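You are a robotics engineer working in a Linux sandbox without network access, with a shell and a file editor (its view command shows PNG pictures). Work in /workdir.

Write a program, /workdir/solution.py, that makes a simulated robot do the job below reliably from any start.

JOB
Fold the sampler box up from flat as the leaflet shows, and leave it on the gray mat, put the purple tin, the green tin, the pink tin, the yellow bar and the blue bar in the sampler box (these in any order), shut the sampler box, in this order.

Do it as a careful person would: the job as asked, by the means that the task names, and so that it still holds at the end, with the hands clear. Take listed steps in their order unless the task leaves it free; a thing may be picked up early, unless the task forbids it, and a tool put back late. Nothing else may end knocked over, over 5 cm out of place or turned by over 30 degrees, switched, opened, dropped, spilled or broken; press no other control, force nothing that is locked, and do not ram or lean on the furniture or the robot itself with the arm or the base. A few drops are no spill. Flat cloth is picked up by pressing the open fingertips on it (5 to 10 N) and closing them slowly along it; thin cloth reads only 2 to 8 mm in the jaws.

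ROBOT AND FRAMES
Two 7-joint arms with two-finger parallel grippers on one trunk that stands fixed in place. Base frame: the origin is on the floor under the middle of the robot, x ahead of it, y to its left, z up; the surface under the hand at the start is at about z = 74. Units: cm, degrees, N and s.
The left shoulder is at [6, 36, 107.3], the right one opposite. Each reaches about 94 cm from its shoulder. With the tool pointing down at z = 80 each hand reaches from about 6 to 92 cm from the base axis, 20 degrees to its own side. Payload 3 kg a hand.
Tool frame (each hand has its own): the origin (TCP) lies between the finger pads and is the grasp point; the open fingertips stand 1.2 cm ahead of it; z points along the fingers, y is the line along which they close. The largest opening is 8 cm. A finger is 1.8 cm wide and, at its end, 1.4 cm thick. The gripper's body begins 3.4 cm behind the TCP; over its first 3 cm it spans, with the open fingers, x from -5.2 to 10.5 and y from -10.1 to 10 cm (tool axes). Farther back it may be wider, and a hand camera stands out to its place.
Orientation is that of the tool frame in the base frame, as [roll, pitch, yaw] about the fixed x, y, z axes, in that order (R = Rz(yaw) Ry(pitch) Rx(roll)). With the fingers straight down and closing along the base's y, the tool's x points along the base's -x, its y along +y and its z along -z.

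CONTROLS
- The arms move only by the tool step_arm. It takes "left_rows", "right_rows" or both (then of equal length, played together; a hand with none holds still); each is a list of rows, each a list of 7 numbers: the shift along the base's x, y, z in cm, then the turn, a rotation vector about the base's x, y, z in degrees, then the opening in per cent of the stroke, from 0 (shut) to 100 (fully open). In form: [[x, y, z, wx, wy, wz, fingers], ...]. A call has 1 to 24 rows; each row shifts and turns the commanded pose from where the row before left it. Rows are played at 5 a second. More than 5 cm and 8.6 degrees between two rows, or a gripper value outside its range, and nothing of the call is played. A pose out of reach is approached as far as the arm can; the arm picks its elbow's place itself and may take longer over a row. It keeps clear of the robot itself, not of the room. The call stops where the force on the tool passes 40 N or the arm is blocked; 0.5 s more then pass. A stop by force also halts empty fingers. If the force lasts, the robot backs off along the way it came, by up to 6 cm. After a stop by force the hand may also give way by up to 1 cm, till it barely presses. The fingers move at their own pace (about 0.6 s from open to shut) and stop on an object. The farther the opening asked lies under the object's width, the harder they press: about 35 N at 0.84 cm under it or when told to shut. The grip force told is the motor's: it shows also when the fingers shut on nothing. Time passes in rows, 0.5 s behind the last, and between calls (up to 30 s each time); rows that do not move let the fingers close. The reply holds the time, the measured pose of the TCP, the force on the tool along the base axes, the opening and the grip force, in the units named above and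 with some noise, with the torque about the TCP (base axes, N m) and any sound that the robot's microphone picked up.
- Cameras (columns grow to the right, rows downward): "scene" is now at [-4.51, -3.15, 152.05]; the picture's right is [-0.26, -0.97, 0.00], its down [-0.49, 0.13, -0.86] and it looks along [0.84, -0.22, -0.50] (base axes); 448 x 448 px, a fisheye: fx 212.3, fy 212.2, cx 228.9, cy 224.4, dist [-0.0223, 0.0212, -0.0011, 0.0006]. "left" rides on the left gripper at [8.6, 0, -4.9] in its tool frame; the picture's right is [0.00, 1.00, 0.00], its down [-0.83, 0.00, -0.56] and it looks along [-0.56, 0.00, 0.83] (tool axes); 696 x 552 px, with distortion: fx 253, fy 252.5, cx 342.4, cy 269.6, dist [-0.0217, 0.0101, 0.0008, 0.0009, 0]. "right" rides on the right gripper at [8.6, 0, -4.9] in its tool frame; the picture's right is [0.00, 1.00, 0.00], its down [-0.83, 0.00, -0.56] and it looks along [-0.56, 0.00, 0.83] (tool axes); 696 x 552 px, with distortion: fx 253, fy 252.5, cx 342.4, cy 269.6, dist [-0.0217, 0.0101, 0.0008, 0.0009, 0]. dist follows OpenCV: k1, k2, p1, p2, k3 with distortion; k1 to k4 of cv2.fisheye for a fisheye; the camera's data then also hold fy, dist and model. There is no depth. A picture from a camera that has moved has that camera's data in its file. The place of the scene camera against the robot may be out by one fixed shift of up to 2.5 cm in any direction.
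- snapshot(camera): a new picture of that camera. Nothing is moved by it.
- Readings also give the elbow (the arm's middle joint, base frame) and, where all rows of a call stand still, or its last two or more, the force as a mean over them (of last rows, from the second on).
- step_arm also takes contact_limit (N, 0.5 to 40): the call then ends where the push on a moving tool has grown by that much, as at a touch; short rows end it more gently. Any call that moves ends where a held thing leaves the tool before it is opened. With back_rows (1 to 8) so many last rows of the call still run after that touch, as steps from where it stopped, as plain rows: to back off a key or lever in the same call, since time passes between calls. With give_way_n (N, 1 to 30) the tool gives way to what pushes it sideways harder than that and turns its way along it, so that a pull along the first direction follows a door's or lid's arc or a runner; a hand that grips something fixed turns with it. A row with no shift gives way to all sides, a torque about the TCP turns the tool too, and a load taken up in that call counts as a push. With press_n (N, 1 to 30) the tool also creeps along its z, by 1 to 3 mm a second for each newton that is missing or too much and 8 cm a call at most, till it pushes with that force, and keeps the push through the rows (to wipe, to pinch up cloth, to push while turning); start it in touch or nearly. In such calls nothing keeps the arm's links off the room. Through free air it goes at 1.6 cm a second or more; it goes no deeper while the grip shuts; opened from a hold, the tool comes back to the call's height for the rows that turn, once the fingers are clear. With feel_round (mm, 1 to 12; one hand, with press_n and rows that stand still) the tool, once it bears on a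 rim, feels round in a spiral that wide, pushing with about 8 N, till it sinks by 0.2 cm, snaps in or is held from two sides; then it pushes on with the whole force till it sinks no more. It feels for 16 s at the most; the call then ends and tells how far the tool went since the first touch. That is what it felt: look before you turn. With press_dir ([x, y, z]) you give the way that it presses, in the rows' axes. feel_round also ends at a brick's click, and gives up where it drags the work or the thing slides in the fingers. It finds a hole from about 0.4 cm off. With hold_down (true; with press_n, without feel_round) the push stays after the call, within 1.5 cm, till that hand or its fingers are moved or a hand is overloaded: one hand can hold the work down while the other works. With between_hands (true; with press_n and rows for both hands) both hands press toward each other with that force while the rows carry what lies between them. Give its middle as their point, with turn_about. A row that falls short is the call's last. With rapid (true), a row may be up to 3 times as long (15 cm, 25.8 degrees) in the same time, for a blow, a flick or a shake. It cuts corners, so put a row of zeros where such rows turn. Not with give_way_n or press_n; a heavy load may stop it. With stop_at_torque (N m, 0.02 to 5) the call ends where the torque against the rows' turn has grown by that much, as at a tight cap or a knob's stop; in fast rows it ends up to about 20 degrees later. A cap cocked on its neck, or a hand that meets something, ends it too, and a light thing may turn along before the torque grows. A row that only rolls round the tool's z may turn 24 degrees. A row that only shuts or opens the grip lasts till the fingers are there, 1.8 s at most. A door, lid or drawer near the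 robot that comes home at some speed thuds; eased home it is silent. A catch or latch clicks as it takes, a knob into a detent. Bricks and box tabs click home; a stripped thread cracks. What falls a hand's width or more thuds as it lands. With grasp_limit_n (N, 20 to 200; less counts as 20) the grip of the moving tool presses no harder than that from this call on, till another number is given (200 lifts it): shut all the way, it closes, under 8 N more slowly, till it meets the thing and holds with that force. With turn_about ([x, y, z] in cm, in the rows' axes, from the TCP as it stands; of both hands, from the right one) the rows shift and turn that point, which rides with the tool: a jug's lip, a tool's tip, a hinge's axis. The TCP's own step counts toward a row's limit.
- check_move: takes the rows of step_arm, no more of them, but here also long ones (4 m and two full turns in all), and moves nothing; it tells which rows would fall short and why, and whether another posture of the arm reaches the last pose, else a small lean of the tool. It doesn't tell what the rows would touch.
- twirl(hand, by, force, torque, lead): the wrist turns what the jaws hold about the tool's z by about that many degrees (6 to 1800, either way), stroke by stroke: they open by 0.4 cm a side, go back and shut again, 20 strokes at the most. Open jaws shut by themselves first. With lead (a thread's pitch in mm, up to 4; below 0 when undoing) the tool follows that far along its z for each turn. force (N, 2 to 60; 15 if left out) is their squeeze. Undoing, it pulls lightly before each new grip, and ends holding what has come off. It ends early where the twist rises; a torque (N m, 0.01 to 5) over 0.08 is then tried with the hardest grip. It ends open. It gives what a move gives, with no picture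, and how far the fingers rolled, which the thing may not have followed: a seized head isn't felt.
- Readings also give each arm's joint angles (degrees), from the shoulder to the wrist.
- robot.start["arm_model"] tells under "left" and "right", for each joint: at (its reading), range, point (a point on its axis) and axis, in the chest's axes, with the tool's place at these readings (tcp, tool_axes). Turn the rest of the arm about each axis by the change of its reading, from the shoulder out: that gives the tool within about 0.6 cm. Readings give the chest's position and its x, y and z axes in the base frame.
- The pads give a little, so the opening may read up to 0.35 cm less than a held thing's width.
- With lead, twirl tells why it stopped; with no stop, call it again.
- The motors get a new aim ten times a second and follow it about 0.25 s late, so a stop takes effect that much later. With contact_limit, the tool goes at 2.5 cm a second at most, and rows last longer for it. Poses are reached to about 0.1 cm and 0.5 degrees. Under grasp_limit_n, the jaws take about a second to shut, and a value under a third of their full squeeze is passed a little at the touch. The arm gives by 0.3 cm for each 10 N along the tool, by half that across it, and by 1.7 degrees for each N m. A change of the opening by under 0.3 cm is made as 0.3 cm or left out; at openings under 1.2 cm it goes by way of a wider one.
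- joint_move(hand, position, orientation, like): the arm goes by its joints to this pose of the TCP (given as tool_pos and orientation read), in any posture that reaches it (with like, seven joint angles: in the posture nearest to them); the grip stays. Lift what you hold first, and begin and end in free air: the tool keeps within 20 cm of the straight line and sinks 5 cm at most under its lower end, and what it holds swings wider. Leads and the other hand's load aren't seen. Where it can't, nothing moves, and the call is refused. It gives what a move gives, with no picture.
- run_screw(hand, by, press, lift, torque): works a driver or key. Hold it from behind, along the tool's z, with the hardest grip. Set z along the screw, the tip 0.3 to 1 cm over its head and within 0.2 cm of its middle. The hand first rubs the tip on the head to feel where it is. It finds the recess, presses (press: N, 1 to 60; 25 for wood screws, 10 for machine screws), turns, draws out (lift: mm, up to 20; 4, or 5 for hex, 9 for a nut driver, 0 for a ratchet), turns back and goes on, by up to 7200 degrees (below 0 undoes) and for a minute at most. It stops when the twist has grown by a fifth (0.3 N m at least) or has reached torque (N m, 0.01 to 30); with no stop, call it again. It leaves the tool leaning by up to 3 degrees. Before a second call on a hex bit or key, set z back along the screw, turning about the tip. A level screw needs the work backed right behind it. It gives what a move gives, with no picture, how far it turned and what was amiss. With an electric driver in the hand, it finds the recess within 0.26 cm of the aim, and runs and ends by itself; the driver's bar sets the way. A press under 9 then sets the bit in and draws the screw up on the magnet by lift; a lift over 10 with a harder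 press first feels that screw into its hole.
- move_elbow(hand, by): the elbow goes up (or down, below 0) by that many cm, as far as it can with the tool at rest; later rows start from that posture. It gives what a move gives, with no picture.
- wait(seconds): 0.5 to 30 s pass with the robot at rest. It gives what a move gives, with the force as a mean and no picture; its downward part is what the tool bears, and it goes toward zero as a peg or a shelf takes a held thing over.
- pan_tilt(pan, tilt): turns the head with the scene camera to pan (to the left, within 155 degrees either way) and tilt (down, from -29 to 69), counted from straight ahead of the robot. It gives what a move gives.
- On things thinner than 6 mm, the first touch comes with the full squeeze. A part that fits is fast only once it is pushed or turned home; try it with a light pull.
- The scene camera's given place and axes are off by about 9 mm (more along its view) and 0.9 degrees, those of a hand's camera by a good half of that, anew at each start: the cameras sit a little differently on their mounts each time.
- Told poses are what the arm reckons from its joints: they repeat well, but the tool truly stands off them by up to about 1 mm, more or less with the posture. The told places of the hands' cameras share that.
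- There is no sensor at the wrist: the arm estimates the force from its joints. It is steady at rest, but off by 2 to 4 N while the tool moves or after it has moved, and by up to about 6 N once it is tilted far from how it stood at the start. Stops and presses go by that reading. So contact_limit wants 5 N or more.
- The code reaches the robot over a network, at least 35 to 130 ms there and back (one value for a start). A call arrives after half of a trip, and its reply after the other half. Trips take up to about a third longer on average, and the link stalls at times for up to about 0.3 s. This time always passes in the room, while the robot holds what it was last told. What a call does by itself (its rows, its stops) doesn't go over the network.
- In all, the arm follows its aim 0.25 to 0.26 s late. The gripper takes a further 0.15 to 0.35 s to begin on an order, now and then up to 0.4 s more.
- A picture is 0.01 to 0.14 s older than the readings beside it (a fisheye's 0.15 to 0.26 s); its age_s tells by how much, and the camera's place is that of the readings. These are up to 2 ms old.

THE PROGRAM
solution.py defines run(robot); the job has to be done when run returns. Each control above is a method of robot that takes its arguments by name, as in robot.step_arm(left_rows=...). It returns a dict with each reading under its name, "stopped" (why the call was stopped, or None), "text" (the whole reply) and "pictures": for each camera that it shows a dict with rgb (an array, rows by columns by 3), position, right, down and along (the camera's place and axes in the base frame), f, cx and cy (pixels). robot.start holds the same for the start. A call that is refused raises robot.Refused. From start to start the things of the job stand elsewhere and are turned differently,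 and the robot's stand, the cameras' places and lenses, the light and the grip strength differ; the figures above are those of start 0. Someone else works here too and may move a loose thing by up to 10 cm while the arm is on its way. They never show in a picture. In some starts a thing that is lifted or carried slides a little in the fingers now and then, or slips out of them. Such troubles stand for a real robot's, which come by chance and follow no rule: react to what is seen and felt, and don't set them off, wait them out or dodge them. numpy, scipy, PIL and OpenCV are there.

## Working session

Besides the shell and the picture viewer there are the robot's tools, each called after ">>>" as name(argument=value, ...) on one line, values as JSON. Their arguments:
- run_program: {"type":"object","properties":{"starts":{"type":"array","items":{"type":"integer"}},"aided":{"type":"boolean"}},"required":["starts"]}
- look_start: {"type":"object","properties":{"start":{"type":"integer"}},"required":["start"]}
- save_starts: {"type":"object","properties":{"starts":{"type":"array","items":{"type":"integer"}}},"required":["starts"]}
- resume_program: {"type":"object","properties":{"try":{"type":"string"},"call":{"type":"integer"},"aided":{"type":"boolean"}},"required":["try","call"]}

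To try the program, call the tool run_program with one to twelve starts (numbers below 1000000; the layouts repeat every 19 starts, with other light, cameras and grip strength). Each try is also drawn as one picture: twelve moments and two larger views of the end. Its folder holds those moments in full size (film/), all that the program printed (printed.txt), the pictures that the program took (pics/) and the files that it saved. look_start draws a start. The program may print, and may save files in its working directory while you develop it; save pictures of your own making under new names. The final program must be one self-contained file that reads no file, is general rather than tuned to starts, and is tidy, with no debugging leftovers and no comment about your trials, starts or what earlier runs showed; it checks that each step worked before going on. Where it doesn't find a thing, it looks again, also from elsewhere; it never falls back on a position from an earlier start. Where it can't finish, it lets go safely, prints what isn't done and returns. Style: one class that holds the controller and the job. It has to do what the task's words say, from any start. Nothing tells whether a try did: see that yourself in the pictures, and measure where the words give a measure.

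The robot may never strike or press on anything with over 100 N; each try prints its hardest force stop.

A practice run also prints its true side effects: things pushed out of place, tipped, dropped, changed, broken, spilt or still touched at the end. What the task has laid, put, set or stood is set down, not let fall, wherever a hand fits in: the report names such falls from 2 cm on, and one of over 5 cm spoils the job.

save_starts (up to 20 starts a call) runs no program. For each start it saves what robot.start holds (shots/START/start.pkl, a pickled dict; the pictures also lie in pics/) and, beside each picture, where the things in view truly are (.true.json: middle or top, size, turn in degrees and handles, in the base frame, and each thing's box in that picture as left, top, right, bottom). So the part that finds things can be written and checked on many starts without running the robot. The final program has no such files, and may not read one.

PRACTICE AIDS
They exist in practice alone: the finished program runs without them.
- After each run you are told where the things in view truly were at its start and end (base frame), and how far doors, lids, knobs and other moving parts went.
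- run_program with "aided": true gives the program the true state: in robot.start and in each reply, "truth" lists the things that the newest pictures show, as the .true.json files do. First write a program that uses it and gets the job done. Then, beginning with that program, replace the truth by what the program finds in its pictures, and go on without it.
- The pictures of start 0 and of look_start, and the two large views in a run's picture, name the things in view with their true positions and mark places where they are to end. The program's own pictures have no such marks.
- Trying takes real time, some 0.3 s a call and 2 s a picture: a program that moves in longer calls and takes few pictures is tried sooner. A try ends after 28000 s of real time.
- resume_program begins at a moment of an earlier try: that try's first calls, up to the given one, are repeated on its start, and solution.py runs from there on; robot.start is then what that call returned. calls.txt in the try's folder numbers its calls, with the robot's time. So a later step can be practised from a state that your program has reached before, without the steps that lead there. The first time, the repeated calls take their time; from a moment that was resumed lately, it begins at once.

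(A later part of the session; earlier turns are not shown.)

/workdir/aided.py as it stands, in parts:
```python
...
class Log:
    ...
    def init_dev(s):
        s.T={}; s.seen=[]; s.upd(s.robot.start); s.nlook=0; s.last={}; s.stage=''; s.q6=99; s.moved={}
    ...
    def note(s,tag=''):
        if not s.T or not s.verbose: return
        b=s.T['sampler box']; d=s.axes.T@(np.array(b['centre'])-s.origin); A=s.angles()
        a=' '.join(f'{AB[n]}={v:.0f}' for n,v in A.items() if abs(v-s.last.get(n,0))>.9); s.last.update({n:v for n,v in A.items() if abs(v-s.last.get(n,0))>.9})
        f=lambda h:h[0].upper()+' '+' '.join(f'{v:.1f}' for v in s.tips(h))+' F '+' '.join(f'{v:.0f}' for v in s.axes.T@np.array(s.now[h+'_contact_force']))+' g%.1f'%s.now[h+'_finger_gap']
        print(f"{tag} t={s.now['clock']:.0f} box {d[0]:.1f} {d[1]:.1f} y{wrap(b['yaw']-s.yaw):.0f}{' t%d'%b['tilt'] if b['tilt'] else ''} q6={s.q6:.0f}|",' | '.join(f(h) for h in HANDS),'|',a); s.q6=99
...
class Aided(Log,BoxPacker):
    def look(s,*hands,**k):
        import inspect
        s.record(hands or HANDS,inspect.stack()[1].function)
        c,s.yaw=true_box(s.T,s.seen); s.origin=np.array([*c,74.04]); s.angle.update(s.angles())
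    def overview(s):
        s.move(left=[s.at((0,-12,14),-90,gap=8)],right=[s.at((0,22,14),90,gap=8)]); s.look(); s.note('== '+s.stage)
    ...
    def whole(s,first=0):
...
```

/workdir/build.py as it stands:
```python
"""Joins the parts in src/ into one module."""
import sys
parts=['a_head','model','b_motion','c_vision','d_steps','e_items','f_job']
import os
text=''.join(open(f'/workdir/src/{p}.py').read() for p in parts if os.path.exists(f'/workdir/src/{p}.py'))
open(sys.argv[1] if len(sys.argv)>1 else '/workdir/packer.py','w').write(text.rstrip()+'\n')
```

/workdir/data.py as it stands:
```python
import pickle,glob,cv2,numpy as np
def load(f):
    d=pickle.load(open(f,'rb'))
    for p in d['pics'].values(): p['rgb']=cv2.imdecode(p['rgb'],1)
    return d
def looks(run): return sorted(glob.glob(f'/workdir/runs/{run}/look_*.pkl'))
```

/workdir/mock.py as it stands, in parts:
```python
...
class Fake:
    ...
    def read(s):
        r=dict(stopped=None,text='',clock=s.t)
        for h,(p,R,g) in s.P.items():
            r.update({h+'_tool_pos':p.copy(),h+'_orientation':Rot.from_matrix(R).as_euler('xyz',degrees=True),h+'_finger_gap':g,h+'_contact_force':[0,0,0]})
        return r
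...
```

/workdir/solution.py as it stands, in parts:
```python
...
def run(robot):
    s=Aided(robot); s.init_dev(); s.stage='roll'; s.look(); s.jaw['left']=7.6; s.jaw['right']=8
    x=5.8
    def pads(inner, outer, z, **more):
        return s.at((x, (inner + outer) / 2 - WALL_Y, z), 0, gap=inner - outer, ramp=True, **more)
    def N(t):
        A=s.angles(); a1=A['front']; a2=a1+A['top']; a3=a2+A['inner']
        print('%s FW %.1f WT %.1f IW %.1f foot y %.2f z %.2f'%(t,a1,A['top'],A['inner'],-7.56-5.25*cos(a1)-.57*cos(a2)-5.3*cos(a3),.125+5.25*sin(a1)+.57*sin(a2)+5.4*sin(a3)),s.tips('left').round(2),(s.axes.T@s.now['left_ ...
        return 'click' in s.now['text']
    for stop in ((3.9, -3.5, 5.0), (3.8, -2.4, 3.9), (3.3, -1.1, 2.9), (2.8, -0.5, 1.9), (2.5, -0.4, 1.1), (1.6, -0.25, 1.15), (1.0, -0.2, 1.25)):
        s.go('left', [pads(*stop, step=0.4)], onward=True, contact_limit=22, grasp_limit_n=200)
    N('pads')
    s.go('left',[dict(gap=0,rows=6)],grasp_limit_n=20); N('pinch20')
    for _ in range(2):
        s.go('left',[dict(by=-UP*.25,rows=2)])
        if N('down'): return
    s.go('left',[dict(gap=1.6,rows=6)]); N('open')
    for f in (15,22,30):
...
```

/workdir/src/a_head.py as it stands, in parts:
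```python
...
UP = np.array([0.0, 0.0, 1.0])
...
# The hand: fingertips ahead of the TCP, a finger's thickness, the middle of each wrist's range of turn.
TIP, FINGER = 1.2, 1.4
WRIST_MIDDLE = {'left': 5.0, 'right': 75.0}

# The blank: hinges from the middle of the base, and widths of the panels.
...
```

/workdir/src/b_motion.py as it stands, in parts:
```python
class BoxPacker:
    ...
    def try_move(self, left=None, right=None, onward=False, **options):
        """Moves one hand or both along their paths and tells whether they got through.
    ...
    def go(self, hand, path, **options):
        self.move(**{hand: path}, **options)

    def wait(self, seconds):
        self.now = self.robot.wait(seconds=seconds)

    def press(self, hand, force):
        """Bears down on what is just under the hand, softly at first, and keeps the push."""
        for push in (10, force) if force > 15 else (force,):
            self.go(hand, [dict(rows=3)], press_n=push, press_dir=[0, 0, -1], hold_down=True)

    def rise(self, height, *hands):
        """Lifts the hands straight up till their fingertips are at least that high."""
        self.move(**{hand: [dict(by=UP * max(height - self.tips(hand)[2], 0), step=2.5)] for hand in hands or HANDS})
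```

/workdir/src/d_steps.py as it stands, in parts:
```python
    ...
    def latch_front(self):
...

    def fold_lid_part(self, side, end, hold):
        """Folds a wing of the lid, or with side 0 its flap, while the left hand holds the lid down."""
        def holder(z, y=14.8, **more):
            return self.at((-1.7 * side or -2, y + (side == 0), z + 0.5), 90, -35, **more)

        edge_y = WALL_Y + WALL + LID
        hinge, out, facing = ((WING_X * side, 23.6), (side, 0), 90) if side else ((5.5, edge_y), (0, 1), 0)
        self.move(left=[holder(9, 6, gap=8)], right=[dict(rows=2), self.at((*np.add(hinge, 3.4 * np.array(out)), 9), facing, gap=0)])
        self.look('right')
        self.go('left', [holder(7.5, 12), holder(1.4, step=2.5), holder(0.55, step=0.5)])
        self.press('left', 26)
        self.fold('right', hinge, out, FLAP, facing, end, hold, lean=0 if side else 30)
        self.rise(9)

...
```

>>> resume_program(try="046_start16", call=125, aided=true)

```text
start 16: the program crashed; ended at 237 s after 15 calls; force stops 1, the hardest at 40 N; side effects: sampler front is still touched; sampler inner is still touched; sampler lid is still touched; sampler roll is still touched; picture: runs/049_start16/film.png
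truly, at the start (base frame, cm): sampler box middle [60.3, -7.4, 74.2], turned -164.0 degrees; gray mat top [67.1, -6.0, 74.0], turned -90.0 degrees; purple tin middle [73.9, 38.8, 75.9], turned -10.0 degrees; sampler box inside top [60.4, -7.5, 74.3], turned -164.0 degrees; green tin middle [72.3, 29.9, 75.9], turned -10.0 degrees; pink tin middle [70.7, 21.1, 75.9], turned -10.0 degrees; yellow bar middle [65.7, 36.2, 75.9], turned -10.0 degrees; blue bar middle [63.9, 26.4, 75.9], turned -10.0 degrees; sampler box back wall middle [63.1, -17.2, 74.2], turned to -0.0 degrees (shut 90.0, open 0.0); sampler box lid middle [65.7, -26.6, 74.2], turned to 0.0 degrees (shut 90.0, open 0.0); sampler box right back ear middle [51.7, -20.3, 74.2], turned to 0.0 degrees (shut 90.0, open 0.0); sampler box left back ear middle [74.4, -14.0, 74.2], turned to 0.0 degrees (shut 90.0, open 0.0); sampler box right side middle [49.0, -10.5, 74.2], turned to 0.0 degrees (shut 90.0, open 0.0); sampler box right lid wing middle [55.4, -29.8, 74.2], turned to 0.0 degrees (shut 90.0, open 0.0); sampler box left side middle [71.7, -4.2, 74.2], turned to -0.0 degrees (shut 90.0, open 0.0); sampler box left lid wing middle [76.1, -24.0, 74.2], turned to 0.0 degrees (shut 90.0, open 0.0)
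truly, at the end (base frame, cm): sampler box middle [59.7, -9.1, 74.2], turned -177.0 degrees; purple tin middle [73.9, 38.8, 75.9], turned -10.0 degrees; sampler box inside top [59.8, -9.2, 74.3], turned -177.0 degrees; green tin middle [72.3, 29.9, 75.9], turned -10.0 degrees; pink tin middle [70.7, 21.1, 75.9], turned -10.0 degrees; yellow bar middle [65.7, 36.2, 75.9], turned -10.0 degrees; blue bar middle [63.9, 26.4, 75.9], turned -10.0 degrees; sampler box right front ear middle [53.1, -2.1, 76.8], turned to 89.6 degrees (shut 90.0, open 0.0); sampler box lid middle [60.8, -29.0, 74.2], turned to 0.0 degrees (shut 90.0, open 0.0); sampler box inner wall middle [59.4, -2.5, 77.0], turned to 95.8 degrees (shut 90.0, open 0.0); sampler box front wall middle [59.3, -1.5, 76.8], turned to 89.1 degrees (shut 90.0, open 0.0); sampler box back wall middle [60.3, -19.3, 74.2], turned to -0.0 degrees (shut 90.0, open 0.0); sampler box wall top middle [59.4, -1.7, 79.5], turned to 74.6 degrees (shut 90.0, open 0.0); sampler box right side middle [50.6, -9.6, 76.8], turned to 88.4 degrees (shut 90.0, open 0.0); sampler box right lid wing middle [50.1, -29.9, 74.2], turned to 0.1 degrees (shut 90.0, open 0.0); sampler box right back ear middle [53.8, -16.4, 76.8], turned to 94.9 degrees (shut 90.0, open 0.0)
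truly, parts that move: sampler box back wall turns from 90 (shut) to 0 (open) degrees: -0 at the start, -0.1 to 0.3 on the way, -0 at the end; sampler box lid turns from 90 (shut) to 0 (open) degrees: 0 at the start, 0 to 0.1 on the way, 0 at the end; sampler box right back ear turns from 90 (shut) to 0 (open) degrees: 0 at the start, 0 to 95.1 on the way, 94.9 at the end; sampler box left back ear turns from 90 (shut) to 0 (open) degrees: 0 at the start, 0 to 95.7 on the way, 95.6 at the end; sampler box right side turns from 90 (shut) to 0 (open) degrees: 0 at the start, 0 to 90.6 on the way, 88.4 at the end; sampler box right lid wing turns from 90 (shut) to 0 (open) degrees: 0 at the start, 0 to 0.1 on the way, 0.1 at the end; sampler box left side turns from 90 (shut) to 0 (open) degrees: -0 at the start, -0 to -0 on the way, -0 at the end; sampler box left lid wing turns from 90 (shut) to 0 (open) degrees: 0 at the start, 0 to 0 on the way, 0 at the end
  STOP t=228 stopped in row 1 (left hand): the held thing left the tool; the commanded pose is now the measured one
pads FW 89.6 WT 71.8 IW 105.4 foot y -6.76 z 0.17 [ 5.79 -7.22  1.16] [ 0. -0. -0.] 1.18 [True, True, True]
pinch20 FW 90.0 WT 72.1 IW 108.1 foot y -7.04 z 0.15 [ 5.78 -7.3   1.19] [-0. -2.  1.] 0.78 [True, True, True]
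down FW 90.1 WT 72.1 IW 108.1 foot y -7.04 z 0.15 [ 5.78 -7.29  1.17] [ 0. -3.  5.] 0.78 [True, True, True]
down FW 90.2 WT 72.0 IW 108.2 foot y -7.04 z 0.15 [ 5.78 -7.29  1.17] [ 2. -4. 10.] 0.78 [True, True, True]
open FW 89.4 WT 74.1 IW 99.8 foot y -6.45 z 0.17 [ 5.76 -7.23  1.14] [-0.  2.  2.] 1.59 [True, True, True]
  STOP t=237 stopped in row 3 (left hand): the force on the tool passed its limit at 40 N (the readings are from after the stop); the commanded pose is now the mea
Traceback (most recent call last):
  File "solution.py", line 22, in run
    s.go('left',[dict(rows=4)],press_n=f,press_dir=[0,0,-1],hold_down=True)
    ~~~~^^^^^^^^^^^^^^^^^^^^^^^^^^^^^^^^^^^^^^^^^^^^^^^^^^^^^^^^^^^^^^^^^^^
  File "/workdir/packer.py", line 174, in go
    self.move(**{hand: path}, **options)
    ~~~~~~~~~^^^^^^^^^^^^^^^^^^^^^^^^^^^
  File "/workdir/packer.py", line 171, in move
    raise RuntimeError(self.now['stopped'] or 'a pose is out of reach')
RuntimeError: stopped in row 3 (left hand): the force on the tool passed its limit at 40 N (the readings are from after the stop); the commanded pose is now the measured one
```

```bash
cd /workdir && python3 - <<'E'
s=open('solution.py').read()
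s=s[:s.index("    for stop in")]+'''    for stop in ((3.9, -3.5, 5.0), (3.8, -2.4, 3.9), (3.3, -1.1, 2.9), (2.8, -0.5, 1.9), (2.5, -0.4, 1.1), (1.6, -0.25, 1.1), (1.0, -0.2, 1.1), (1.0,-.2,.85)):
        s.go('left', [pads(*stop, step=0.4)], onward=True, contact_limit=22, grasp_limit_n=200)
    N('pads')
    s.go('left',[dict(gap=0,rows=6)],grasp_limit_n=20); N('pinch20')
    for _ in range(8):
        ok=s.try_move(left=[dict(by=-UP*.2,rows=2)])
        if N('down'): break
        if not ok or s.now['left_contact_force'][2]>33: break
    s.wait(2); N('wait')
    s.try_move(left=[dict(gap=1.6,rows=6)]); N('open')
    s.wait(2); N('wait')
    s.try_move(left=[dict(by=UP*3,step=.5)]); N('up')
    s.wait(4); N('wait')
'''
open('solution.py','w').write(s)
E
```

```text
(no output)
```

>>> resume_program(try="046_start16", call=125, aided=true)

```text
start 16: the program ran to its end; ended at 253 s after 23 calls; force stops 0; side effects: sampler lid is still touched; picture: runs/050_start16/film.png
truly, at the start (base frame, cm): sampler box middle [60.3, -7.4, 74.2], turned -164.0 degrees; gray mat top [67.1, -6.0, 74.0], turned -90.0 degrees; purple tin middle [73.9, 38.8, 75.9], turned -10.0 degrees; sampler box inside top [60.4, -7.5, 74.3], turned -164.0 degrees; green tin middle [72.3, 29.9, 75.9], turned -10.0 degrees; pink tin middle [70.7, 21.1, 75.9], turned -10.0 degrees; yellow bar middle [65.7, 36.2, 75.9], turned -10.0 degrees; blue bar middle [63.9, 26.4, 75.9], turned -10.0 degrees; sampler box back wall middle [63.1, -17.2, 74.2], turned to -0.0 degrees (shut 90.0, open 0.0); sampler box lid middle [65.7, -26.6, 74.2], turned to 0.0 degrees (shut 90.0, open 0.0); sampler box right back ear middle [51.7, -20.3, 74.2], turned to 0.0 degrees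 (shut 90.0, open 0.0); sampler box left back ear middle [74.4, -14.0, 74.2], turned to 0.0 degrees (shut 90.0, open 0.0); sampler box right side middle [49.0, -10.5, 74.2], turned to 0.0 degrees (shut 90.0, open 0.0); sampler box right lid wing middle [55.4, -29.8, 74.2], turned to 0.0 degrees (shut 90.0, open 0.0); sampler box left side middle [71.7, -4.2, 74.2], turned to -0.0 degrees (shut 90.0, open 0.0); sampler box left lid wing middle [76.1, -24.0, 74.2], turned to 0.0 degrees (shut 90.0, open 0.0)
truly, at the end (base frame, cm): sampler box middle [59.8, -9.4, 74.2], turned -177.0 degrees; purple tin middle [73.9, 38.8, 75.9], turned -10.0 degrees; sampler box inside top [59.8, -9.5, 74.3], turned -177.0 degrees; green tin middle [72.3, 29.9, 75.9], turned -10.0 degrees; pink tin middle [70.7, 21.1, 75.9], turned -10.0 degrees; yellow bar middle [65.7, 36.2, 75.9], turned -10.0 degrees; blue bar middle [63.9, 26.4, 75.9], turned -10.0 degrees; sampler box right front ear middle [53.2, -2.4, 76.8], turned to 89.6 degrees (shut 90.0, open 0.0); sampler box lid middle [60.9, -29.3, 74.2], turned to 0.0 degrees (shut 90.0, open 0.0); sampler box inner wall middle [59.4, -2.4, 76.9], turned to 95.0 degrees (shut 90.0, open 0.0); sampler box front wall middle [59.4, -1.8, 76.8], turned to 89.5 degrees (shut 90.0, open 0.0); sampler box wall top middle [59.4, -2.1, 79.4], turned to 84.2 degrees (shut 90.0, open 0.0); sampler box back wall middle [60.4, -19.6, 74.2], turned to -0.0 degrees (shut 90.0, open 0.0); sampler box right side middle [50.7, -9.9, 76.8], turned to 89.0 degrees (shut 90.0, open 0.0); sampler box right back ear middle [53.9, -16.7, 76.8], turned to 95.0 degrees (shut 90.0, open 0.0); sampler box left back ear middle [66.5, -16.0, 76.8], turned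 to 95.6 degrees (shut 90.0, open 0.0)
truly, parts that move: sampler box back wall turns from 90 (shut) to 0 (open) degrees: -0 at the start, -0.1 to 0.2 on the way, -0 at the end; sampler box lid turns from 90 (shut) to 0 (open) degrees: 0 at the start, 0 to 0.1 on the way, 0 at the end; sampler box right back ear turns from 90 (shut) to 0 (open) degrees: 0 at the start, 0 to 95.1 on the way, 95 at the end; sampler box left back ear turns from 90 (shut) to 0 (open) degrees: 0 at the start, 0 to 95.7 on the way, 95.6 at the end; sampler box right side turns from 90 (shut) to 0 (open) degrees: 0 at the start, 0 to 90.5 on the way, 89 at the end; sampler box right lid wing turns from 90 (shut) to 0 (open) degrees: 0 at the start, 0 to 0 on the way, 0 at the end; sampler box left side turns from 90 (shut) to 0 (open) degrees: -0 at the start, -0 to -0 on the way, -0 at the end; sampler box left lid wing turns from 90 (shut) to 0 (open) degrees: 0 at the start, 0 to 0 on the way, 0 at the end
  STOP t=230 stopped in row 1 (left hand): the held thing left the tool; the commanded pose is now the measured one
pads FW 89.7 WT 71.6 IW 106.1 foot y -6.81 z 0.16 [ 5.76 -7.14  1.05] [ 2. -6.  6.] 1.23 [True, True, True]
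pinch20 FW 90.1 WT 73.8 IW 106.5 foot y -7.04 z 0.13 [ 5.72 -7.26  1.03] [ 2. -9.  7.] 0.78 [True, True, True]
down FW 90.2 WT 73.7 IW 106.5 foot y -7.03 z 0.13 [ 5.72 -7.26  1.03] [  4. -10.  12.] 0.78 [True, True, True]
down FW 90.4 WT 73.8 IW 106.5 foot y -7.04 z 0.13 [ 5.71 -7.25  1.03] [  5. -12.  16.] 0.78 [True, True, True]
down FW 90.4 WT 74.0 IW 106.3 foot y -7.04 z 0.13 [ 5.71 -7.24  1.02] [  7. -13.  20.] 0.78 [True, True, True]
down FW 90.4 WT 77.0 IW 103.4 foot y -7.04 z 0.10 [ 5.69 -7.23  0.99] [  8. -14.  24.] 0.79 [True, True, True]
down FW 90.2 WT 82.1 IW 98.3 foot y -7.03 z 0.05 [ 5.7  -7.22  0.94] [  9. -14.  28.] 0.79 [True, True, True]
  SOUND t=239 heard: click, click
down FW 90.2 WT 83.1 IW 97.4 foot y -7.04 z 0.04 [ 5.69 -7.22  0.93] [ 10. -14.  31.] 0.79 [True, True, True]
wait FW 90.2 WT 83.2 IW 97.2 foot y -7.03 z 0.04 [ 5.68 -7.21  0.93] [  9. -14.  31.] 0.79 [True, True, True]
open FW 89.5 WT 83.7 IW 95.4 foot y -6.91 z 0.04 [ 5.69 -7.23  0.94] [-0. -2.  2.] 1.59 [True, True, True]
wait FW 89.5 WT 83.7 IW 95.4 foot y -6.91 z 0.04 [ 5.69 -7.23  0.94] [-0. -2.  2.] 1.59 [True, True, True]
up FW 89.5 WT 84.2 IW 95.0 foot y -6.92 z 0.04 [ 5.79 -7.12  2.61] [-0. -1. -1.] 1.59 [True, True, True]
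wait FW 89.5 WT 84.2 IW 95.0 foot y -6.92 z 0.04 [ 5.79 -7.13  2.59] [-0. -1. -1.] 1.59 [True, True, True]
```

```bash
cd /workdir && python3 - <<'E'
p='src/d_steps.py'; s=open(p).read()
old=s[s.index("        for stop in ((3.9, -3.5, 5.0)"):s.index("    def fold_lid_part")]
new='''        stops = ((3.9, -3.5, 5.0), (3.8, -2.4, 3.9), (3.3, -1.1, 2.9), (2.8, -0.5, 1.9), (2.5, -0.4, 1.1), (1.6, -0.25, 1.1),
                 (1.1, -0.1, 1.1), (1.1, -0.1, 0.85))
        for stop in stops:
            self.go('left', [pads(*stop, step=0.4)], onward=True, contact_limit=22, grasp_limit_n=200)
        self.note('pads')
        self.go('left', [dict(gap=0, rows=6)], grasp_limit_n=20)
        self.note('shut')
        for _ in range(10):
            self.go('left', [dict(by=-UP * 0.2, rows=2)], onward=True)
            if 'click' in self.now['text'] or self.now['left_contact_force'][2] > 34:
                break
        self.note('down')
        if 'click' not in self.now['text']:
            raise RuntimeError('the front wall did not click home')
        self.go('left', [dict(gap=2.5, rows=5)])
        self.aim.pop('left')
        self.press('left', 27)
        self.note('seat')
        self.rise(10)

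'''
s=s.replace(old,new); open(p,'w').write(s)
p='src/b_motion.py'; s=open(p).read()
old=s[s.index("    def press(self"):s.index("    def rise(self")]
new='''    def press(self, hand, force):
        """Bears down on what is just under the hand; the push stays until the hand is moved."""
        for _ in range(5):
            missing = force - self.now[hand + '_contact_force'][2]
            if missing < 3:
                return
            self.go(hand, [dict(by=-UP * missing / STIFFNESS, step=0.3)], onward=True)
        raise RuntimeError('there is nothing to bear on')

'''
s=s.replace(old,new); open(p,'w').write(s)
p='src/a_head.py'; s=open(p).read()
s=s.replace("TIP, FINGER = 1.2, 1.4\n","TIP, FINGER = 1.2, 1.4\nSTIFFNESS = 24.0\n"); open(p,'w').write(s)
E
python3 build.py
cat > solution.py <<'E'
import sys
sys.path.insert(0,'/workdir')
from aided import *
def run(robot):
    s=Aided(robot); s.init_dev(); s.stage='roll'; s.look(); s.jaw['left']=7.6; s.jaw['right']=8
    s.latch_front(); s.overview(); s.whole(9)
E
```

```text
(no output)
```

>>> resume_program(try="046_start16", call=125, aided=true)

```text
start 16: the program crashed; ended at 242 s after 19 calls; force stops 1, the hardest at 49 N; side effects: sampler lid is still touched; sampler roll is still touched; picture: runs/051_start16/film.png
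truly, at the start (base frame, cm): sampler box middle [60.3, -7.4, 74.2], turned -164.0 degrees; gray mat top [67.1, -6.0, 74.0], turned -90.0 degrees; purple tin middle [73.9, 38.8, 75.9], turned -10.0 degrees; sampler box inside top [60.4, -7.5, 74.3], turned -164.0 degrees; green tin middle [72.3, 29.9, 75.9], turned -10.0 degrees; pink tin middle [70.7, 21.1, 75.9], turned -10.0 degrees; yellow bar middle [65.7, 36.2, 75.9], turned -10.0 degrees; blue bar middle [63.9, 26.4, 75.9], turned -10.0 degrees; sampler box back wall middle [63.1, -17.2, 74.2], turned to -0.0 degrees (shut 90.0, open 0.0); sampler box lid middle [65.7, -26.6, 74.2], turned to 0.0 degrees (shut 90.0, open 0.0); sampler box right back ear middle [51.7, -20.3, 74.2], turned to 0.0 degrees (shut 90.0, open 0.0); sampler box left back ear middle [74.4, -14.0, 74.2], turned to 0.0 degrees (shut 90.0, open 0.0); sampler box right side middle [49.0, -10.5, 74.2], turned to 0.0 degrees (shut 90.0, open 0.0); sampler box right lid wing middle [55.4, -29.8, 74.2], turned to 0.0 degrees (shut 90.0, open 0.0); sampler box left side middle [71.7, -4.2, 74.2], turned to -0.0 degrees (shut 90.0, open 0.0); sampler box left lid wing middle [76.1, -24.0, 74.2], turned to 0.0 degrees (shut 90.0, open 0.0)
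truly, at the end (base frame, cm): sampler box middle [59.8, -9.4, 74.2], turned -177.0 degrees; purple tin middle [73.9, 38.8, 75.9], turned -10.0 degrees; sampler box inside top [59.8, -9.5, 74.3], turned -177.0 degrees; green tin middle [72.3, 29.9, 75.9], turned -10.0 degrees; pink tin middle [70.7, 21.1, 75.9], turned -10.0 degrees; yellow bar middle [65.7, 36.2, 75.9], turned -10.0 degrees; blue bar middle [63.9, 26.4, 75.9], turned -10.0 degrees; sampler box right front ear middle [53.2, -2.4, 76.8], turned to 89.6 degrees (shut 90.0, open 0.0); sampler box lid middle [60.9, -29.3, 74.2], turned to 0.0 degrees (shut 90.0, open 0.0); sampler box inner wall middle [59.4, -2.4, 76.8], turned to 89.9 degrees (shut 90.0, open 0.0); sampler box front wall middle [59.4, -1.8, 76.8], turned to 89.7 degrees (shut 90.0, open 0.0); sampler box back wall middle [60.4, -19.5, 74.2], turned to -0.0 degrees (shut 90.0, open 0.0); sampler box wall top middle [59.4, -2.1, 79.4], turned to 89.3 degrees (shut 90.0, open 0.0); sampler box right side middle [50.7, -9.8, 76.8], turned to 89.2 degrees (shut 90.0, open 0.0); sampler box right back ear middle [53.9, -16.7, 76.8], turned to 95.0 degrees (shut 90.0, open 0.0); sampler box left back ear middle [66.5, -16.0, 76.8], turned to 95.7 degrees (shut 90.0, open 0.0)
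truly, parts that move: sampler box back wall turns from 90 (shut) to 0 (open) degrees: -0 at the start, -0.2 to 0.2 on the way, -0 at the end; sampler box lid turns from 90 (shut) to 0 (open) degrees: 0 at the start, 0 to 0.1 on the way, 0 at the end; sampler box right back ear turns from 90 (shut) to 0 (open) degrees: 0 at the start, 0 to 95.1 on the way, 95 at the end; sampler box left back ear turns from 90 (shut) to 0 (open) degrees: 0 at the start, 0 to 95.7 on the way, 95.7 at the end; sampler box right side turns from 90 (shut) to 0 (open) degrees: 0 at the start, 0 to 90.5 on the way, 89.2 at the end; sampler box right lid wing turns from 90 (shut) to 0 (open) degrees: 0 at the start, 0 to 0 on the way, 0 at the end; sampler box left side turns from 90 (shut) to 0 (open) degrees: -0 at the start, -0 to -0 on the way, -0 at the end; sampler box left lid wing turns from 90 (shut) to 0 (open) degrees: 0 at the start, 0 to 0 on the way, 0 at the end
  STOP t=229 stopped in row 1 (left hand): the held thing left the tool; the commanded pose is now the measured one
pads t=231 box -0.1 0.0 y-0 q6=21| L 5.8 -7.2 1.1 F 3 -7 6 g1.2 | R 0.1 16.0 0.4 F 3 1 16 g8.0 | nFE=90 WT=72 IW=103 FW=90 nS=88 nBE=95 fBE=96
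shut t=233 box -0.1 0.0 y-0 q6=21| L 5.7 -7.3 1.1 F 3 -8 7 g0.8 | R 0.0 16.1 0.4 F 2 2 15 g8.0 | IW=107
  SOUND t=238 heard: click, click
down t=238 box -0.2 0.0 y-0 q6=21| L 5.7 -7.3 0.9 F 8 -13 27 g0.8 | R 0.0 16.1 0.4 F 1 2 14 g8.0 | WT=83 IW=97
  STOP t=242 stopped in row 4 (left hand): the force on the tool passed its limit at 49 N (the readings are from after the stop); the commanded pose is now the mea
Traceback (most recent call last):
  File "solution.py", line 6, in run
    s.latch_front(); s.overview(); s.whole(9)
    ~~~~~~~~~~~~~^^
  File "/workdir/packer.py", line 349, in latch_front
    self.press('left', 27)
    ~~~~~~~~~~^^^^^^^^^^^^
  File "/workdir/packer.py", line 186, in press
    self.go(hand, [dict(by=-UP * missing / STIFFNESS, step=0.3)], onward=True)
    ~~~~~~~^^^^^^^^^^^^^^^^^^^^^^^^^^^^^^^^^^^^^^^^^^^^^^^^^^^^^^^^^^^^^^^^^^^
  File "/workdir/packer.py", line 175, in go
    self.move(**{hand: path}, **options)
    ~~~~~~~~~^^^^^^^^^^^^^^^^^^^^^^^^^^^
  File "/workdir/packer.py", line 172, in move
    raise RuntimeError(self.now['stopped'] or 'a pose is out of reach')
RuntimeError: stopped in row 4 (left hand): the force on the tool passed its limit at 49 N (the readings are from after the stop); the commanded pose is now the measured one
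```

```bash
cd /workdir && python3 - <<'E'
p='src/d_steps.py'; s=open(p).read()
s=s.replace('''        self.go('left', [dict(gap=2.5, rows=5)])
        self.aim.pop('left')
''','''        self.go('left', [pads(0.6, 0, 1.0, step=0.4), pads(1.6, -0.9, 1.0, rows=5)], onward=True)
'''); open(p,'w').write(s)
E
python3 build.py
```

```text
(no output)
```

>>> resume_program(try="046_start16", call=125, aided=true)

```text
start 16: the program crashed; ended at 228 s after 9 calls; force stops 1, the hardest at 40 N; side effects: sampler lid is still touched; sampler roll is still touched; picture: runs/052_start16/film.png
truly, at the start (base frame, cm): sampler box middle [60.3, -7.4, 74.2], turned -164.0 degrees; gray mat top [67.1, -6.0, 74.0], turned -90.0 degrees; purple tin middle [73.9, 38.8, 75.9], turned -10.0 degrees; sampler box inside top [60.4, -7.5, 74.3], turned -164.0 degrees; green tin middle [72.3, 29.9, 75.9], turned -10.0 degrees; pink tin middle [70.7, 21.1, 75.9], turned -10.0 degrees; yellow bar middle [65.7, 36.2, 75.9], turned -10.0 degrees; blue bar middle [63.9, 26.4, 75.9], turned -10.0 degrees; sampler box back wall middle [63.1, -17.2, 74.2], turned to -0.0 degrees (shut 90.0, open 0.0); sampler box lid middle [65.7, -26.6, 74.2], turned to 0.0 degrees (shut 90.0, open 0.0); sampler box right back ear middle [51.7, -20.3, 74.2], turned to 0.0 degrees (shut 90.0, open 0.0); sampler box left back ear middle [74.4, -14.0, 74.2], turned to 0.0 degrees (shut 90.0, open 0.0); sampler box right side middle [49.0, -10.5, 74.2], turned to 0.0 degrees (shut 90.0, open 0.0); sampler box right lid wing middle [55.4, -29.8, 74.2], turned to 0.0 degrees (shut 90.0, open 0.0); sampler box left side middle [71.7, -4.2, 74.2], turned to -0.0 degrees (shut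 90.0, open 0.0); sampler box left lid wing middle [76.1, -24.0, 74.2], turned to 0.0 degrees (shut 90.0, open 0.0)
truly, at the end (base frame, cm): sampler box middle [59.8, -9.3, 74.2], turned -177.0 degrees; purple tin middle [73.9, 38.8, 75.9], turned -10.0 degrees; sampler box inside top [59.8, -9.4, 74.3], turned -177.0 degrees; green tin middle [72.3, 29.9, 75.9], turned -10.0 degrees; pink tin middle [70.7, 21.1, 75.9], turned -10.0 degrees; yellow bar middle [65.7, 36.2, 75.9], turned -10.0 degrees; blue bar middle [63.9, 26.4, 75.9], turned -10.0 degrees; sampler box right front ear middle [53.1, -2.4, 76.8], turned to 89.6 degrees (shut 90.0, open 0.0); sampler box lid middle [60.9, -29.2, 74.2], turned to 0.0 degrees (shut 90.0, open 0.0); sampler box front wall middle [59.3, -1.7, 76.8], turned to 89.7 degrees (shut 90.0, open 0.0); sampler box inner wall middle [59.4, -2.3, 77.0], turned to 107.4 degrees (shut 90.0, open 0.0); sampler box back wall middle [60.4, -19.5, 74.2], turned to -0.0 degrees (shut 90.0, open 0.0); sampler box wall top middle [59.4, -2.0, 79.5], turned to 71.3 degrees (shut 90.0, open 0.0); sampler box right side middle [50.6, -9.8, 76.8], turned to 88.5 degrees (shut 90.0, open 0.0); sampler box right back ear middle [53.9, -16.7, 76.8], turned to 95.0 degrees (shut 90.0, open 0.0); sampler box left back ear middle [66.5, -15.9, 76.8], turned to 95.6 degrees (shut 90.0, open 0.0)
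truly, parts that move: sampler box back wall turns from 90 (shut) to 0 (open) degrees: -0 at the start, -0.1 to 0.2 on the way, -0 at the end; sampler box lid turns from 90 (shut) to 0 (open) degrees: 0 at the start, 0 to 0.1 on the way, 0 at the end; sampler box right back ear turns from 90 (shut) to 0 (open) degrees: 0 at the start, 0 to 95.1 on the way, 95 at the end; sampler box left back ear turns from 90 (shut) to 0 (open) degrees: 0 at the start, 0 to 95.7 on the way, 95.6 at the end; sampler box right side turns from 90 (shut) to 0 (open) degrees: 0 at the start, 0 to 90.6 on the way, 88.5 at the end; sampler box right lid wing turns from 90 (shut) to 0 (open) degrees: 0 at the start, 0 to 0 on the way, 0 at the end; sampler box left side turns from 90 (shut) to 0 (open) degrees: -0 at the start, -0 to -0 on the way, -0 at the end; sampler box left lid wing turns from 90 (shut) to 0 (open) degrees: 0 at the start, 0 to 0 on the way, 0 at the end
  STOP t=228 stopped in row 1 (right hand): the force on the tool passed its limit at 40 N (the readings are from after the stop); the commanded pose is now the me
Traceback (most recent call last):
  File "solution.py", line 6, in run
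    s.latch_front(); s.overview(); s.whole(9)
    ~~~~~~~~~~~~~^^
  File "/workdir/packer.py", line 336, in latch_front
    self.go('left', [pads(*stop, step=0.4)], onward=True, contact_limit=22, grasp_limit_n=200)
    ~~~~~~~^^^^^^^^^^^^^^^^^^^^^^^^^^^^^^^^^^^^^^^^^^^^^^^^^^^^^^^^^^^^^^^^^^^^^^^^^^^^^^^^^^^
  File "/workdir/packer.py", line 175, in go
    self.move(**{hand: path}, **options)
    ~~~~~~~~~^^^^^^^^^^^^^^^^^^^^^^^^^^^
  File "/workdir/packer.py", line 172, in move
    raise RuntimeError(self.now['stopped'] or 'a pose is out of reach')
RuntimeError: stopped in row 1 (right hand): the force on the tool passed its limit at 40 N (the readings are from after the stop); the commanded pose is now the measured one
```

```bash
cd /workdir && python3 - <<'E'
p='src/d_steps.py'; s=open(p).read()
old=s[s.index("        stops = ((3.9, -3.5, 5.0)"):s.index("        self.note('pads')")]
new='''        stops = ((3.9, -3.5, 5.0), (3.8, -2.4, 3.9), (3.3, -1.1, 2.9), (2.8, -0.5, 1.9), (2.5, -0.3, 1.15))
        self.go('left', [pads(*stop, step=0.4) for stop in stops], onward=True, contact_limit=22, grasp_limit_n=200)
        self.note('in')
        self.go('right', [dict(by=UP * 3, step=0.6)], onward=True)
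        self.go('left', [pads(1.1, -0.15, 1.15, rows=5), pads(1.1, -0.15, 0.85, rows=2)], onward=True)
'''
s=s.replace(old,new); open(p,'w').write(s)
E
python3 build.py
```

```text
(no output)
```

>>> resume_program(try="046_start16", call=125, aided=true)

```text
start 16: the program ran to its end; ended at 493 s after 176 calls; force stops 0; side effects: none; picture: runs/053_start16/film.png
truly, at the start (base frame, cm): sampler box middle [60.3, -7.4, 74.2], turned -164.0 degrees; gray mat top [67.1, -6.0, 74.0], turned -90.0 degrees; purple tin middle [73.9, 38.8, 75.9], turned -10.0 degrees; sampler box inside top [60.4, -7.5, 74.3], turned -164.0 degrees; green tin middle [72.3, 29.9, 75.9], turned -10.0 degrees; pink tin middle [70.7, 21.1, 75.9], turned -10.0 degrees; yellow bar middle [65.7, 36.2, 75.9], turned -10.0 degrees; blue bar middle [63.9, 26.4, 75.9], turned -10.0 degrees; sampler box back wall middle [63.1, -17.2, 74.2], turned to -0.0 degrees (shut 90.0, open 0.0); sampler box lid middle [65.7, -26.6, 74.2], turned to 0.0 degrees (shut 90.0, open 0.0); sampler box right back ear middle [51.7, -20.3, 74.2], turned to 0.0 degrees (shut 90.0, open 0.0); sampler box left back ear middle [74.4, -14.0, 74.2], turned to 0.0 degrees (shut 90.0, open 0.0); sampler box right side middle [49.0, -10.5, 74.2], turned to 0.0 degrees (shut 90.0, open 0.0); sampler box right lid wing middle [55.4, -29.8, 74.2], turned to 0.0 degrees (shut 90.0, open 0.0); sampler box left side middle [71.7, -4.2, 74.2], turned to -0.0 degrees (shut 90.0, open 0.0); sampler box left lid wing middle [76.1, -24.0, 74.2], turned to 0.0 degrees (shut 90.0, open 0.0)
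truly, at the end (base frame, cm): sampler box middle [60.1, -8.9, 74.2], turned -177.0 degrees; sampler box wall top middle [59.7, -1.6, 79.4], turned to 88.0 degrees (shut 90.0, open 0.0); sampler box lid flap middle [59.8, -2.3, 77.3], turned to 88.5 degrees (shut 90.0, open 0.0); sampler box front wall middle [59.7, -1.3, 76.8], turned to 89.5 degrees (shut 90.0, open 0.0); sampler box lid middle [60.2, -9.5, 79.5], turned to 91.3 degrees (shut 90.0, open 0.0); sampler box back wall middle [60.5, -16.5, 76.8], turned to 88.3 degrees (shut 90.0, open 0.0); sampler box right side middle [51.0, -9.4, 76.8], turned to 89.2 degrees (shut 90.0, open 0.0); sampler box left side middle [69.3, -8.4, 76.8], turned to 89.2 degrees (shut 90.0, open 0.0); cream prep board middle [68.6, 30.6, 74.5], turned -10.0 degrees; guest towel middle [84.6, -55.2, 75.9], its own corners [[79.0, -44.3, 74.3], [77.4, -58.2, 75.9], [73.6, -66.2, 74.7], [86.5, -45.6, 79.0]], 33% lying open; box leaflet middle [95.1, -6.0, 87.3], turned -90.0 degrees
truly, parts that move: sampler box back wall turns from 90 (shut) to 0 (open) degrees: -0 at the start, -0.1 to 90.6 on the way, 88.3 at the end; sampler box lid turns from 90 (shut) to 0 (open) degrees: 0 at the start, -0.9 to 91.3 on the way, 91.3 at the end; sampler box right back ear turns from 90 (shut) to 0 (open) degrees: 0 at the start, 0 to 95.1 on the way, 94.4 at the end; sampler box left back ear turns from 90 (shut) to 0 (open) degrees: 0 at the start, 0 to 95.9 on the way, 95.6 at the end; sampler box right side turns from 90 (shut) to 0 (open) degrees: 0 at the start, 0 to 89.4 on the way, 89.2 at the end; sampler box right lid wing turns from 90 (shut) to 0 (open) degrees: 0 at the start, 0 to 167.4 on the way, 93.8 at the end; sampler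 box left side turns from 90 (shut) to 0 (open) degrees: -0 at the start, -0 to 89.2 on the way, 89.2 at the end; sampler box left lid wing turns from 90 (shut) to 0 (open) degrees: 0 at the start, 0 to 167.8 on the way, 94 at the end
box 0.0 0.0 y0 q6=24| L 1.7 14.8 0.7 F 6 -7 24 g8.0 | R -15.3 23.5 0.5 F 1 1 -1 g0.0 | 
one t=298 box -0.1 0.1 y-1 q6=25| L 1.8 14.8 0.7 F 6 -6 24 g8.0 | R -15.2 23.6 0.5 F -1 -0 3 g0.0 | fW=10
two t=301 box -0.1 0.1 y-1 q6=25| L 1.8 14.8 0.7 F 7 -7 24 g8.0 | R -11.4 23.5 3.7 F -4 0 -0 g0.0 | fW=71
end t=304 box -0.1 0.1 y-1 q6=25| L 1.8 14.8 0.7 F 6 -6 23 g8.0 | R -6.7 23.6 0.9 F -0 -1 3 g0.0 | fW=167
== far wing t=310 box 0.1 -0.0 y0 q6=25| L 1.9 14.7 7.4 F 2 -1 -0 g8.0 | R -12.2 23.7 8.9 F -0 0 -3 g0.0 | fW=94
floor -0.030 t=324 box 0.0 0.0 y0 q6=17| L -2.1 15.8 0.7 F 7 -8 24 g8.0 | R 5.5 33.5 0.5 F -1 -0 1 g0.0 | 
one t=328 box -0.2 -0.1 y-1 q6=18| L -2.1 15.8 0.7 F 6 -8 24 g8.0 | R 5.5 33.6 0.5 F 1 0 0 g0.0 | FL=8
two t=332 box -0.2 -0.1 y-1 q6=21| L -2.1 15.8 0.7 F 6 -8 24 g8.0 | R 5.5 29.8 3.8 F 1 3 4 g0.0 | FL=71
end t=334 box -0.2 -0.1 y-1 q6=28| L -2.1 15.8 0.7 F 6 -8 24 g8.0 | R 5.5 26.4 2.3 F -2 2 2 g0.0 | FL=124
== flap t=343 box 0.0 0.0 y-0 q6=27| L 0.1 -11.9 14.2 F 2 -1 1 g8.0 | R -0.1 22.2 14.1 F -0 1 1 g8.0 | FL=62
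== flap t=343 box 0.0 0.0 y-0 q6=99| L 0.1 -11.9 14.2 F 2 -1 1 g8.0 | R -0.1 22.2 14.1 F -0 1 1 g8.0 | 
  MOVED sampler box [0.  0.3 2. ] t=352
  MOVED sampler box [ 0.1 -0.1 -1.7] t=356
back t=360 box -0.2 0.2 y-0 t1 q6=21| L -0.1 -7.1 1.5 F 3 -5 12 g0.8 | R 0.0 5.9 17.2 F 0 2 1 g2.0 | LID=10 IW=92
== back t=366 box 0.0 0.0 y-0 q6=35| L 0.2 -7.4 9.8 F 1 -1 0 g4.0 | R 0.2 26.5 7.5 F 0 0 -0 g2.0 | LID=-0 WT=88
yellow bar in hand [-0.01 -0.05  0.97] tilt 0 gap 3.54
blue bar in hand [ 0.12 -0.02  0.92] tilt 0 gap 3.54
purple tin in hand [ 0.1  -0.05  0.97] tilt 0 gap 4.1
green tin in hand [ 0.08 -0.04  0.92] tilt 0 gap 4.1
pink tin in hand [ 0.03 -0.02  0.96] tilt 1 gap 4.1
== items t=452 box 0.0 0.0 y-0 q6=30| L -3.3 3.8 9.2 F -0 -2 1 g4.9 | R 0.2 26.5 7.5 F 0 0 -0 g2.0 | BW=31
29 t=464 box 0.0 0.0 y-0 q6=21| L -0.0 -11.6 3.9 F 4 -2 9 g8.0 | R -0.0 1.7 16.6 F -0 3 1 g0.0 | LID=29
taken t=471 box 0.0 0.0 y-0 q6=28| L 0.0 -4.9 11.3 F 2 -4 -0 g3.5 | R 0.1 2.9 9.0 F -0 0 1 g0.0 | LID=63 BW=87 FL=75
77 t=477 box 0.0 0.0 y-0 q6=26| L -0.0 -4.8 7.4 F 1 -6 0 g3.5 | R -0.0 8.5 4.3 F -0 4 1 g8.0 | LID=78 BW=89 FL=100
down t=481 box -0.0 -0.2 y-0 q6=21| L -0.0 -7.3 4.2 F 1 -3 -1 g8.0 | R -0.0 8.4 4.3 F -0 1 1 g8.0 | LID=91 BW=88 FL=89
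== shut t=493 box 0.0 0.0 y-0 q6=26| L 0.0 -11.8 14.0 F -1 -3 1 g8.0 | R -0.0 22.3 14.0 F 1 1 -2 g8.0 | 
== shut t=493 box 0.0 0.0 y-0 q6=99| L 0.0 -11.8 14.0 F -1 -3 1 g8.0 | R -0.0 22.3 14.0 F 1 1 -2 g8.0 |
```

```bash
cd /workdir; cp -r src src_053; cat >> data.py <<'E'
def sheet(items,out,cols=4,scale=.5):
    ims=[]
    for im,t in items:
        im=cv2.resize(im,None,fx=scale,fy=scale,interpolation=cv2.INTER_AREA); im=np.ascontiguousarray(im[:,:,::-1]); cv2.putText(im,t,(3,12),0,.42,(0,255,255),1); ims.append(im)
    h=max(i.shape[0] for i in ims); w=max(i.shape[1] for i in ims)
    ims=[cv2.copyMakeBorder(i,0,h-i.shape[0],0,w-i.shape[1],0) for i in ims]
    while len(ims)%cols: ims.append(np.zeros_like(ims[0]))
    cv2.imwrite(out,np.vstack([np.hstack(ims[i:i+cols]) for i in range(0,len(ims),cols)]))
E
python3 - <<'E'
import sys; sys.path.insert(0,'/workdir')
from data import *
L=looks('046_start16'); it=[]
for i in (0,1,2,7,8,9,10,12,13,14,15,17,19,22):
    d=load(L[i])
    for h in ('left','right'):
        if h in d['pics']: it.append((d['pics'][h]['rgb'],f"{i} {d['tag']} {h}"))
sheet(it[:20],'pics/t.png',4,.5)
E
```

```text
(no output)
```

View /workdir/pics/t.png

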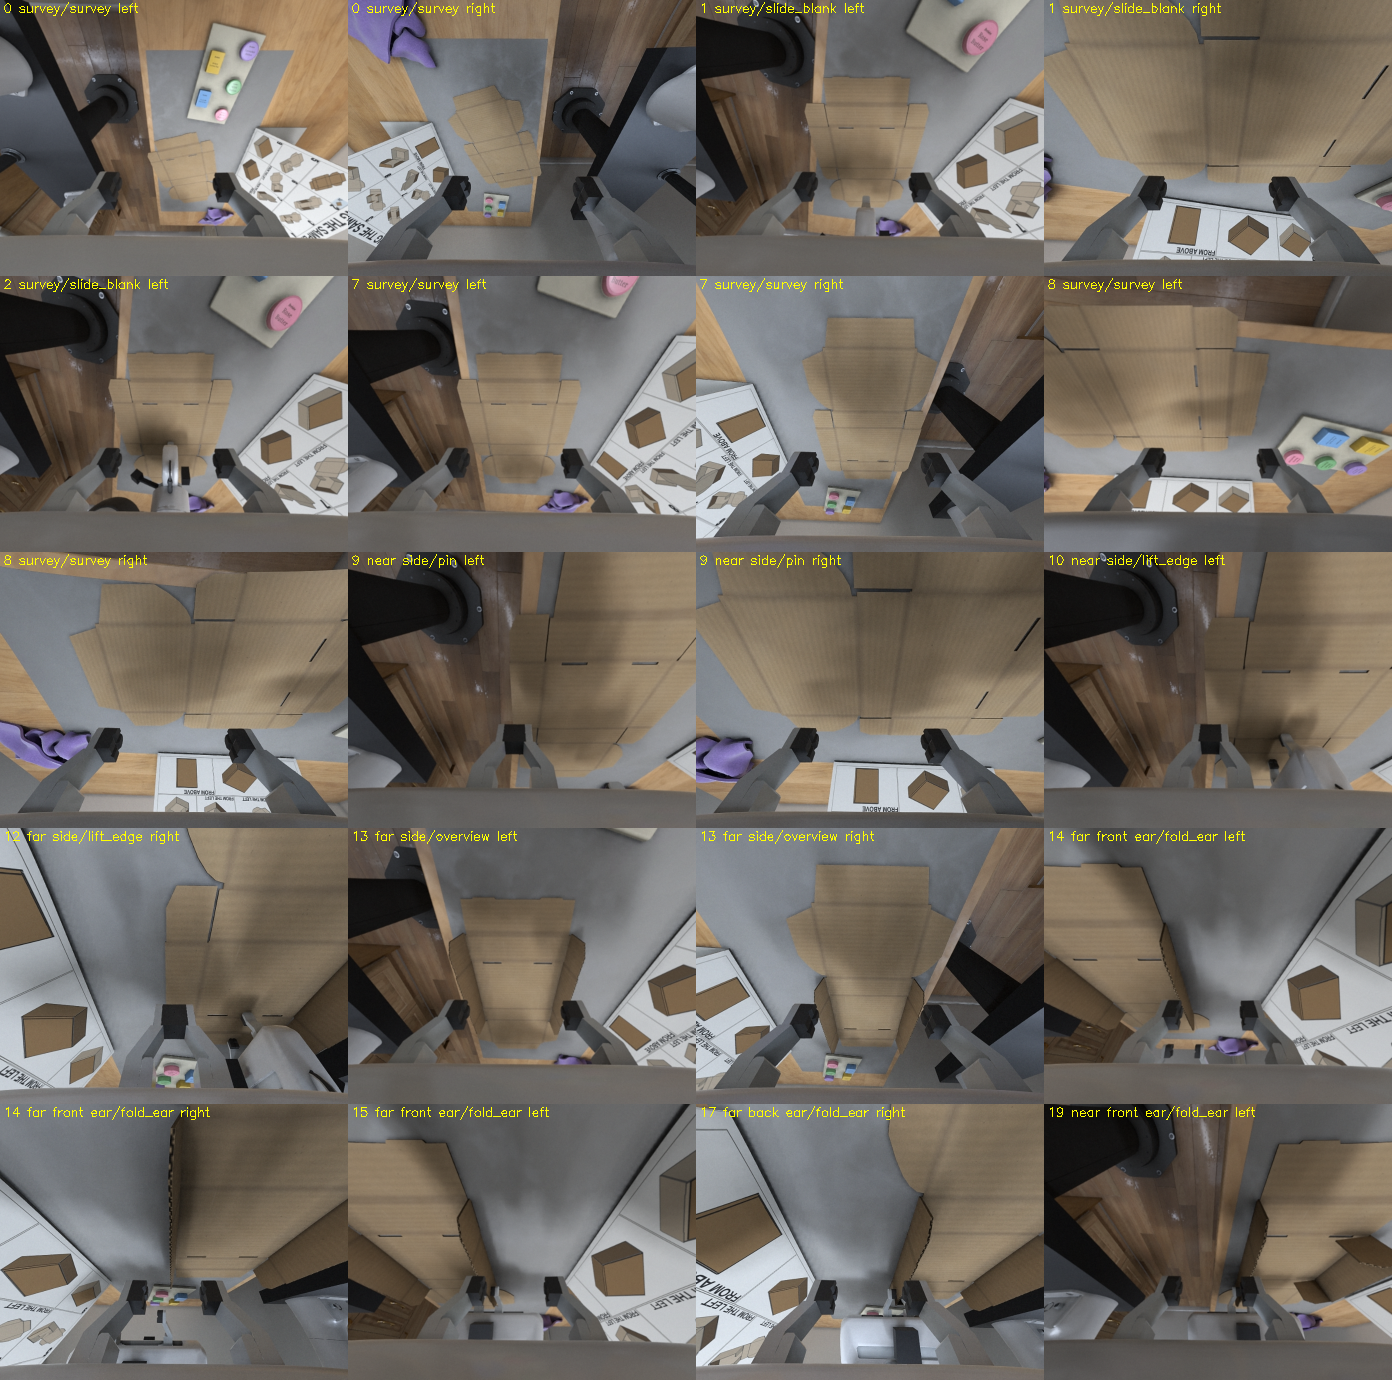

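```bash
cd /workdir && python3 - <<'E'
import sys; sys.path.insert(0,'/workdir')
from data import *
it=[]
L=looks('046_start16')
for i in (22,23,25):
    d=load(L[i])
    for h in ('left','right'):
        if h in d['pics']: it.append((d['pics'][h]['rgb'],f"{i} {d['tag']} {h}"))
L=looks('053_start16')
for i,f in enumerate(L):
    d=load(f); print(i,d['tag'],list(d['pics']),end='; ')
    if i in (1,4,5,7,8,10,11) or d['tag'].startswith('shut'):
      for h in ('left','right'):
        if h in d['pics']: it.append((d['pics'][h]['rgb'],f"{i} {d['tag']} {h}"))
sheet(it[:24],'pics/t.png',4,.5)
E
```

```text
0 roll/run ['left', 'right']; 1 roll/overview ['left', 'right']; 2 near wing/fold_lid_part ['right']; 3 near wing/lift_edge ['right']; 4 far wing/fold_lid_part ['right']; 5 far wing/lift_edge ['right']; 6 flap/fold_lid_part ['right']; 7 flap/lift_edge ['right']; 8 flap/overview ['left', 'right']; 9 back/raise_back ['left', 'right']; 10 back/raise_back ['right']; 11 back/<lambda> ['left', 'right']; 12 items/board ['left', 'scene']; 13 items/over yellow bar ['left']; 14 items/over yellow bar ['left']; 15 items/held yellow bar ['left']; 16 items/carried yellow bar ['left']; 17 items/items ['left']; 18 items/over blue bar ['left']; 19 items/over blue bar ['left']; 20 items/held blue bar ['left']; 21 items/carried blue bar ['left']; 22 items/items ['left']; 23 items/over purple tin ['left']; 24 items/over purple tin ['left']; 25 items/held purple tin ['left']; 26 items/carried purple tin ['left']; 27 items/items ['left']; 28 items/over green tin ['left']; 29 items/over green tin ['left']; 30 items/held green tin ['left']; 31 items/carried green tin ['left']; 32 items/items ['left']; 33 items/over pink tin ['left']; 34 items/over pink tin ['left']; 35 items/held pink tin ['left'];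 36 items/carried pink tin ['left']; 37 items/items ['left']; 38 shut/shut_lid ['left', 'right']; 39 shut/shut_lid ['left']; 40 shut/shut_lid ['left']; 41 shut/overview ['left', 'right']; 
```

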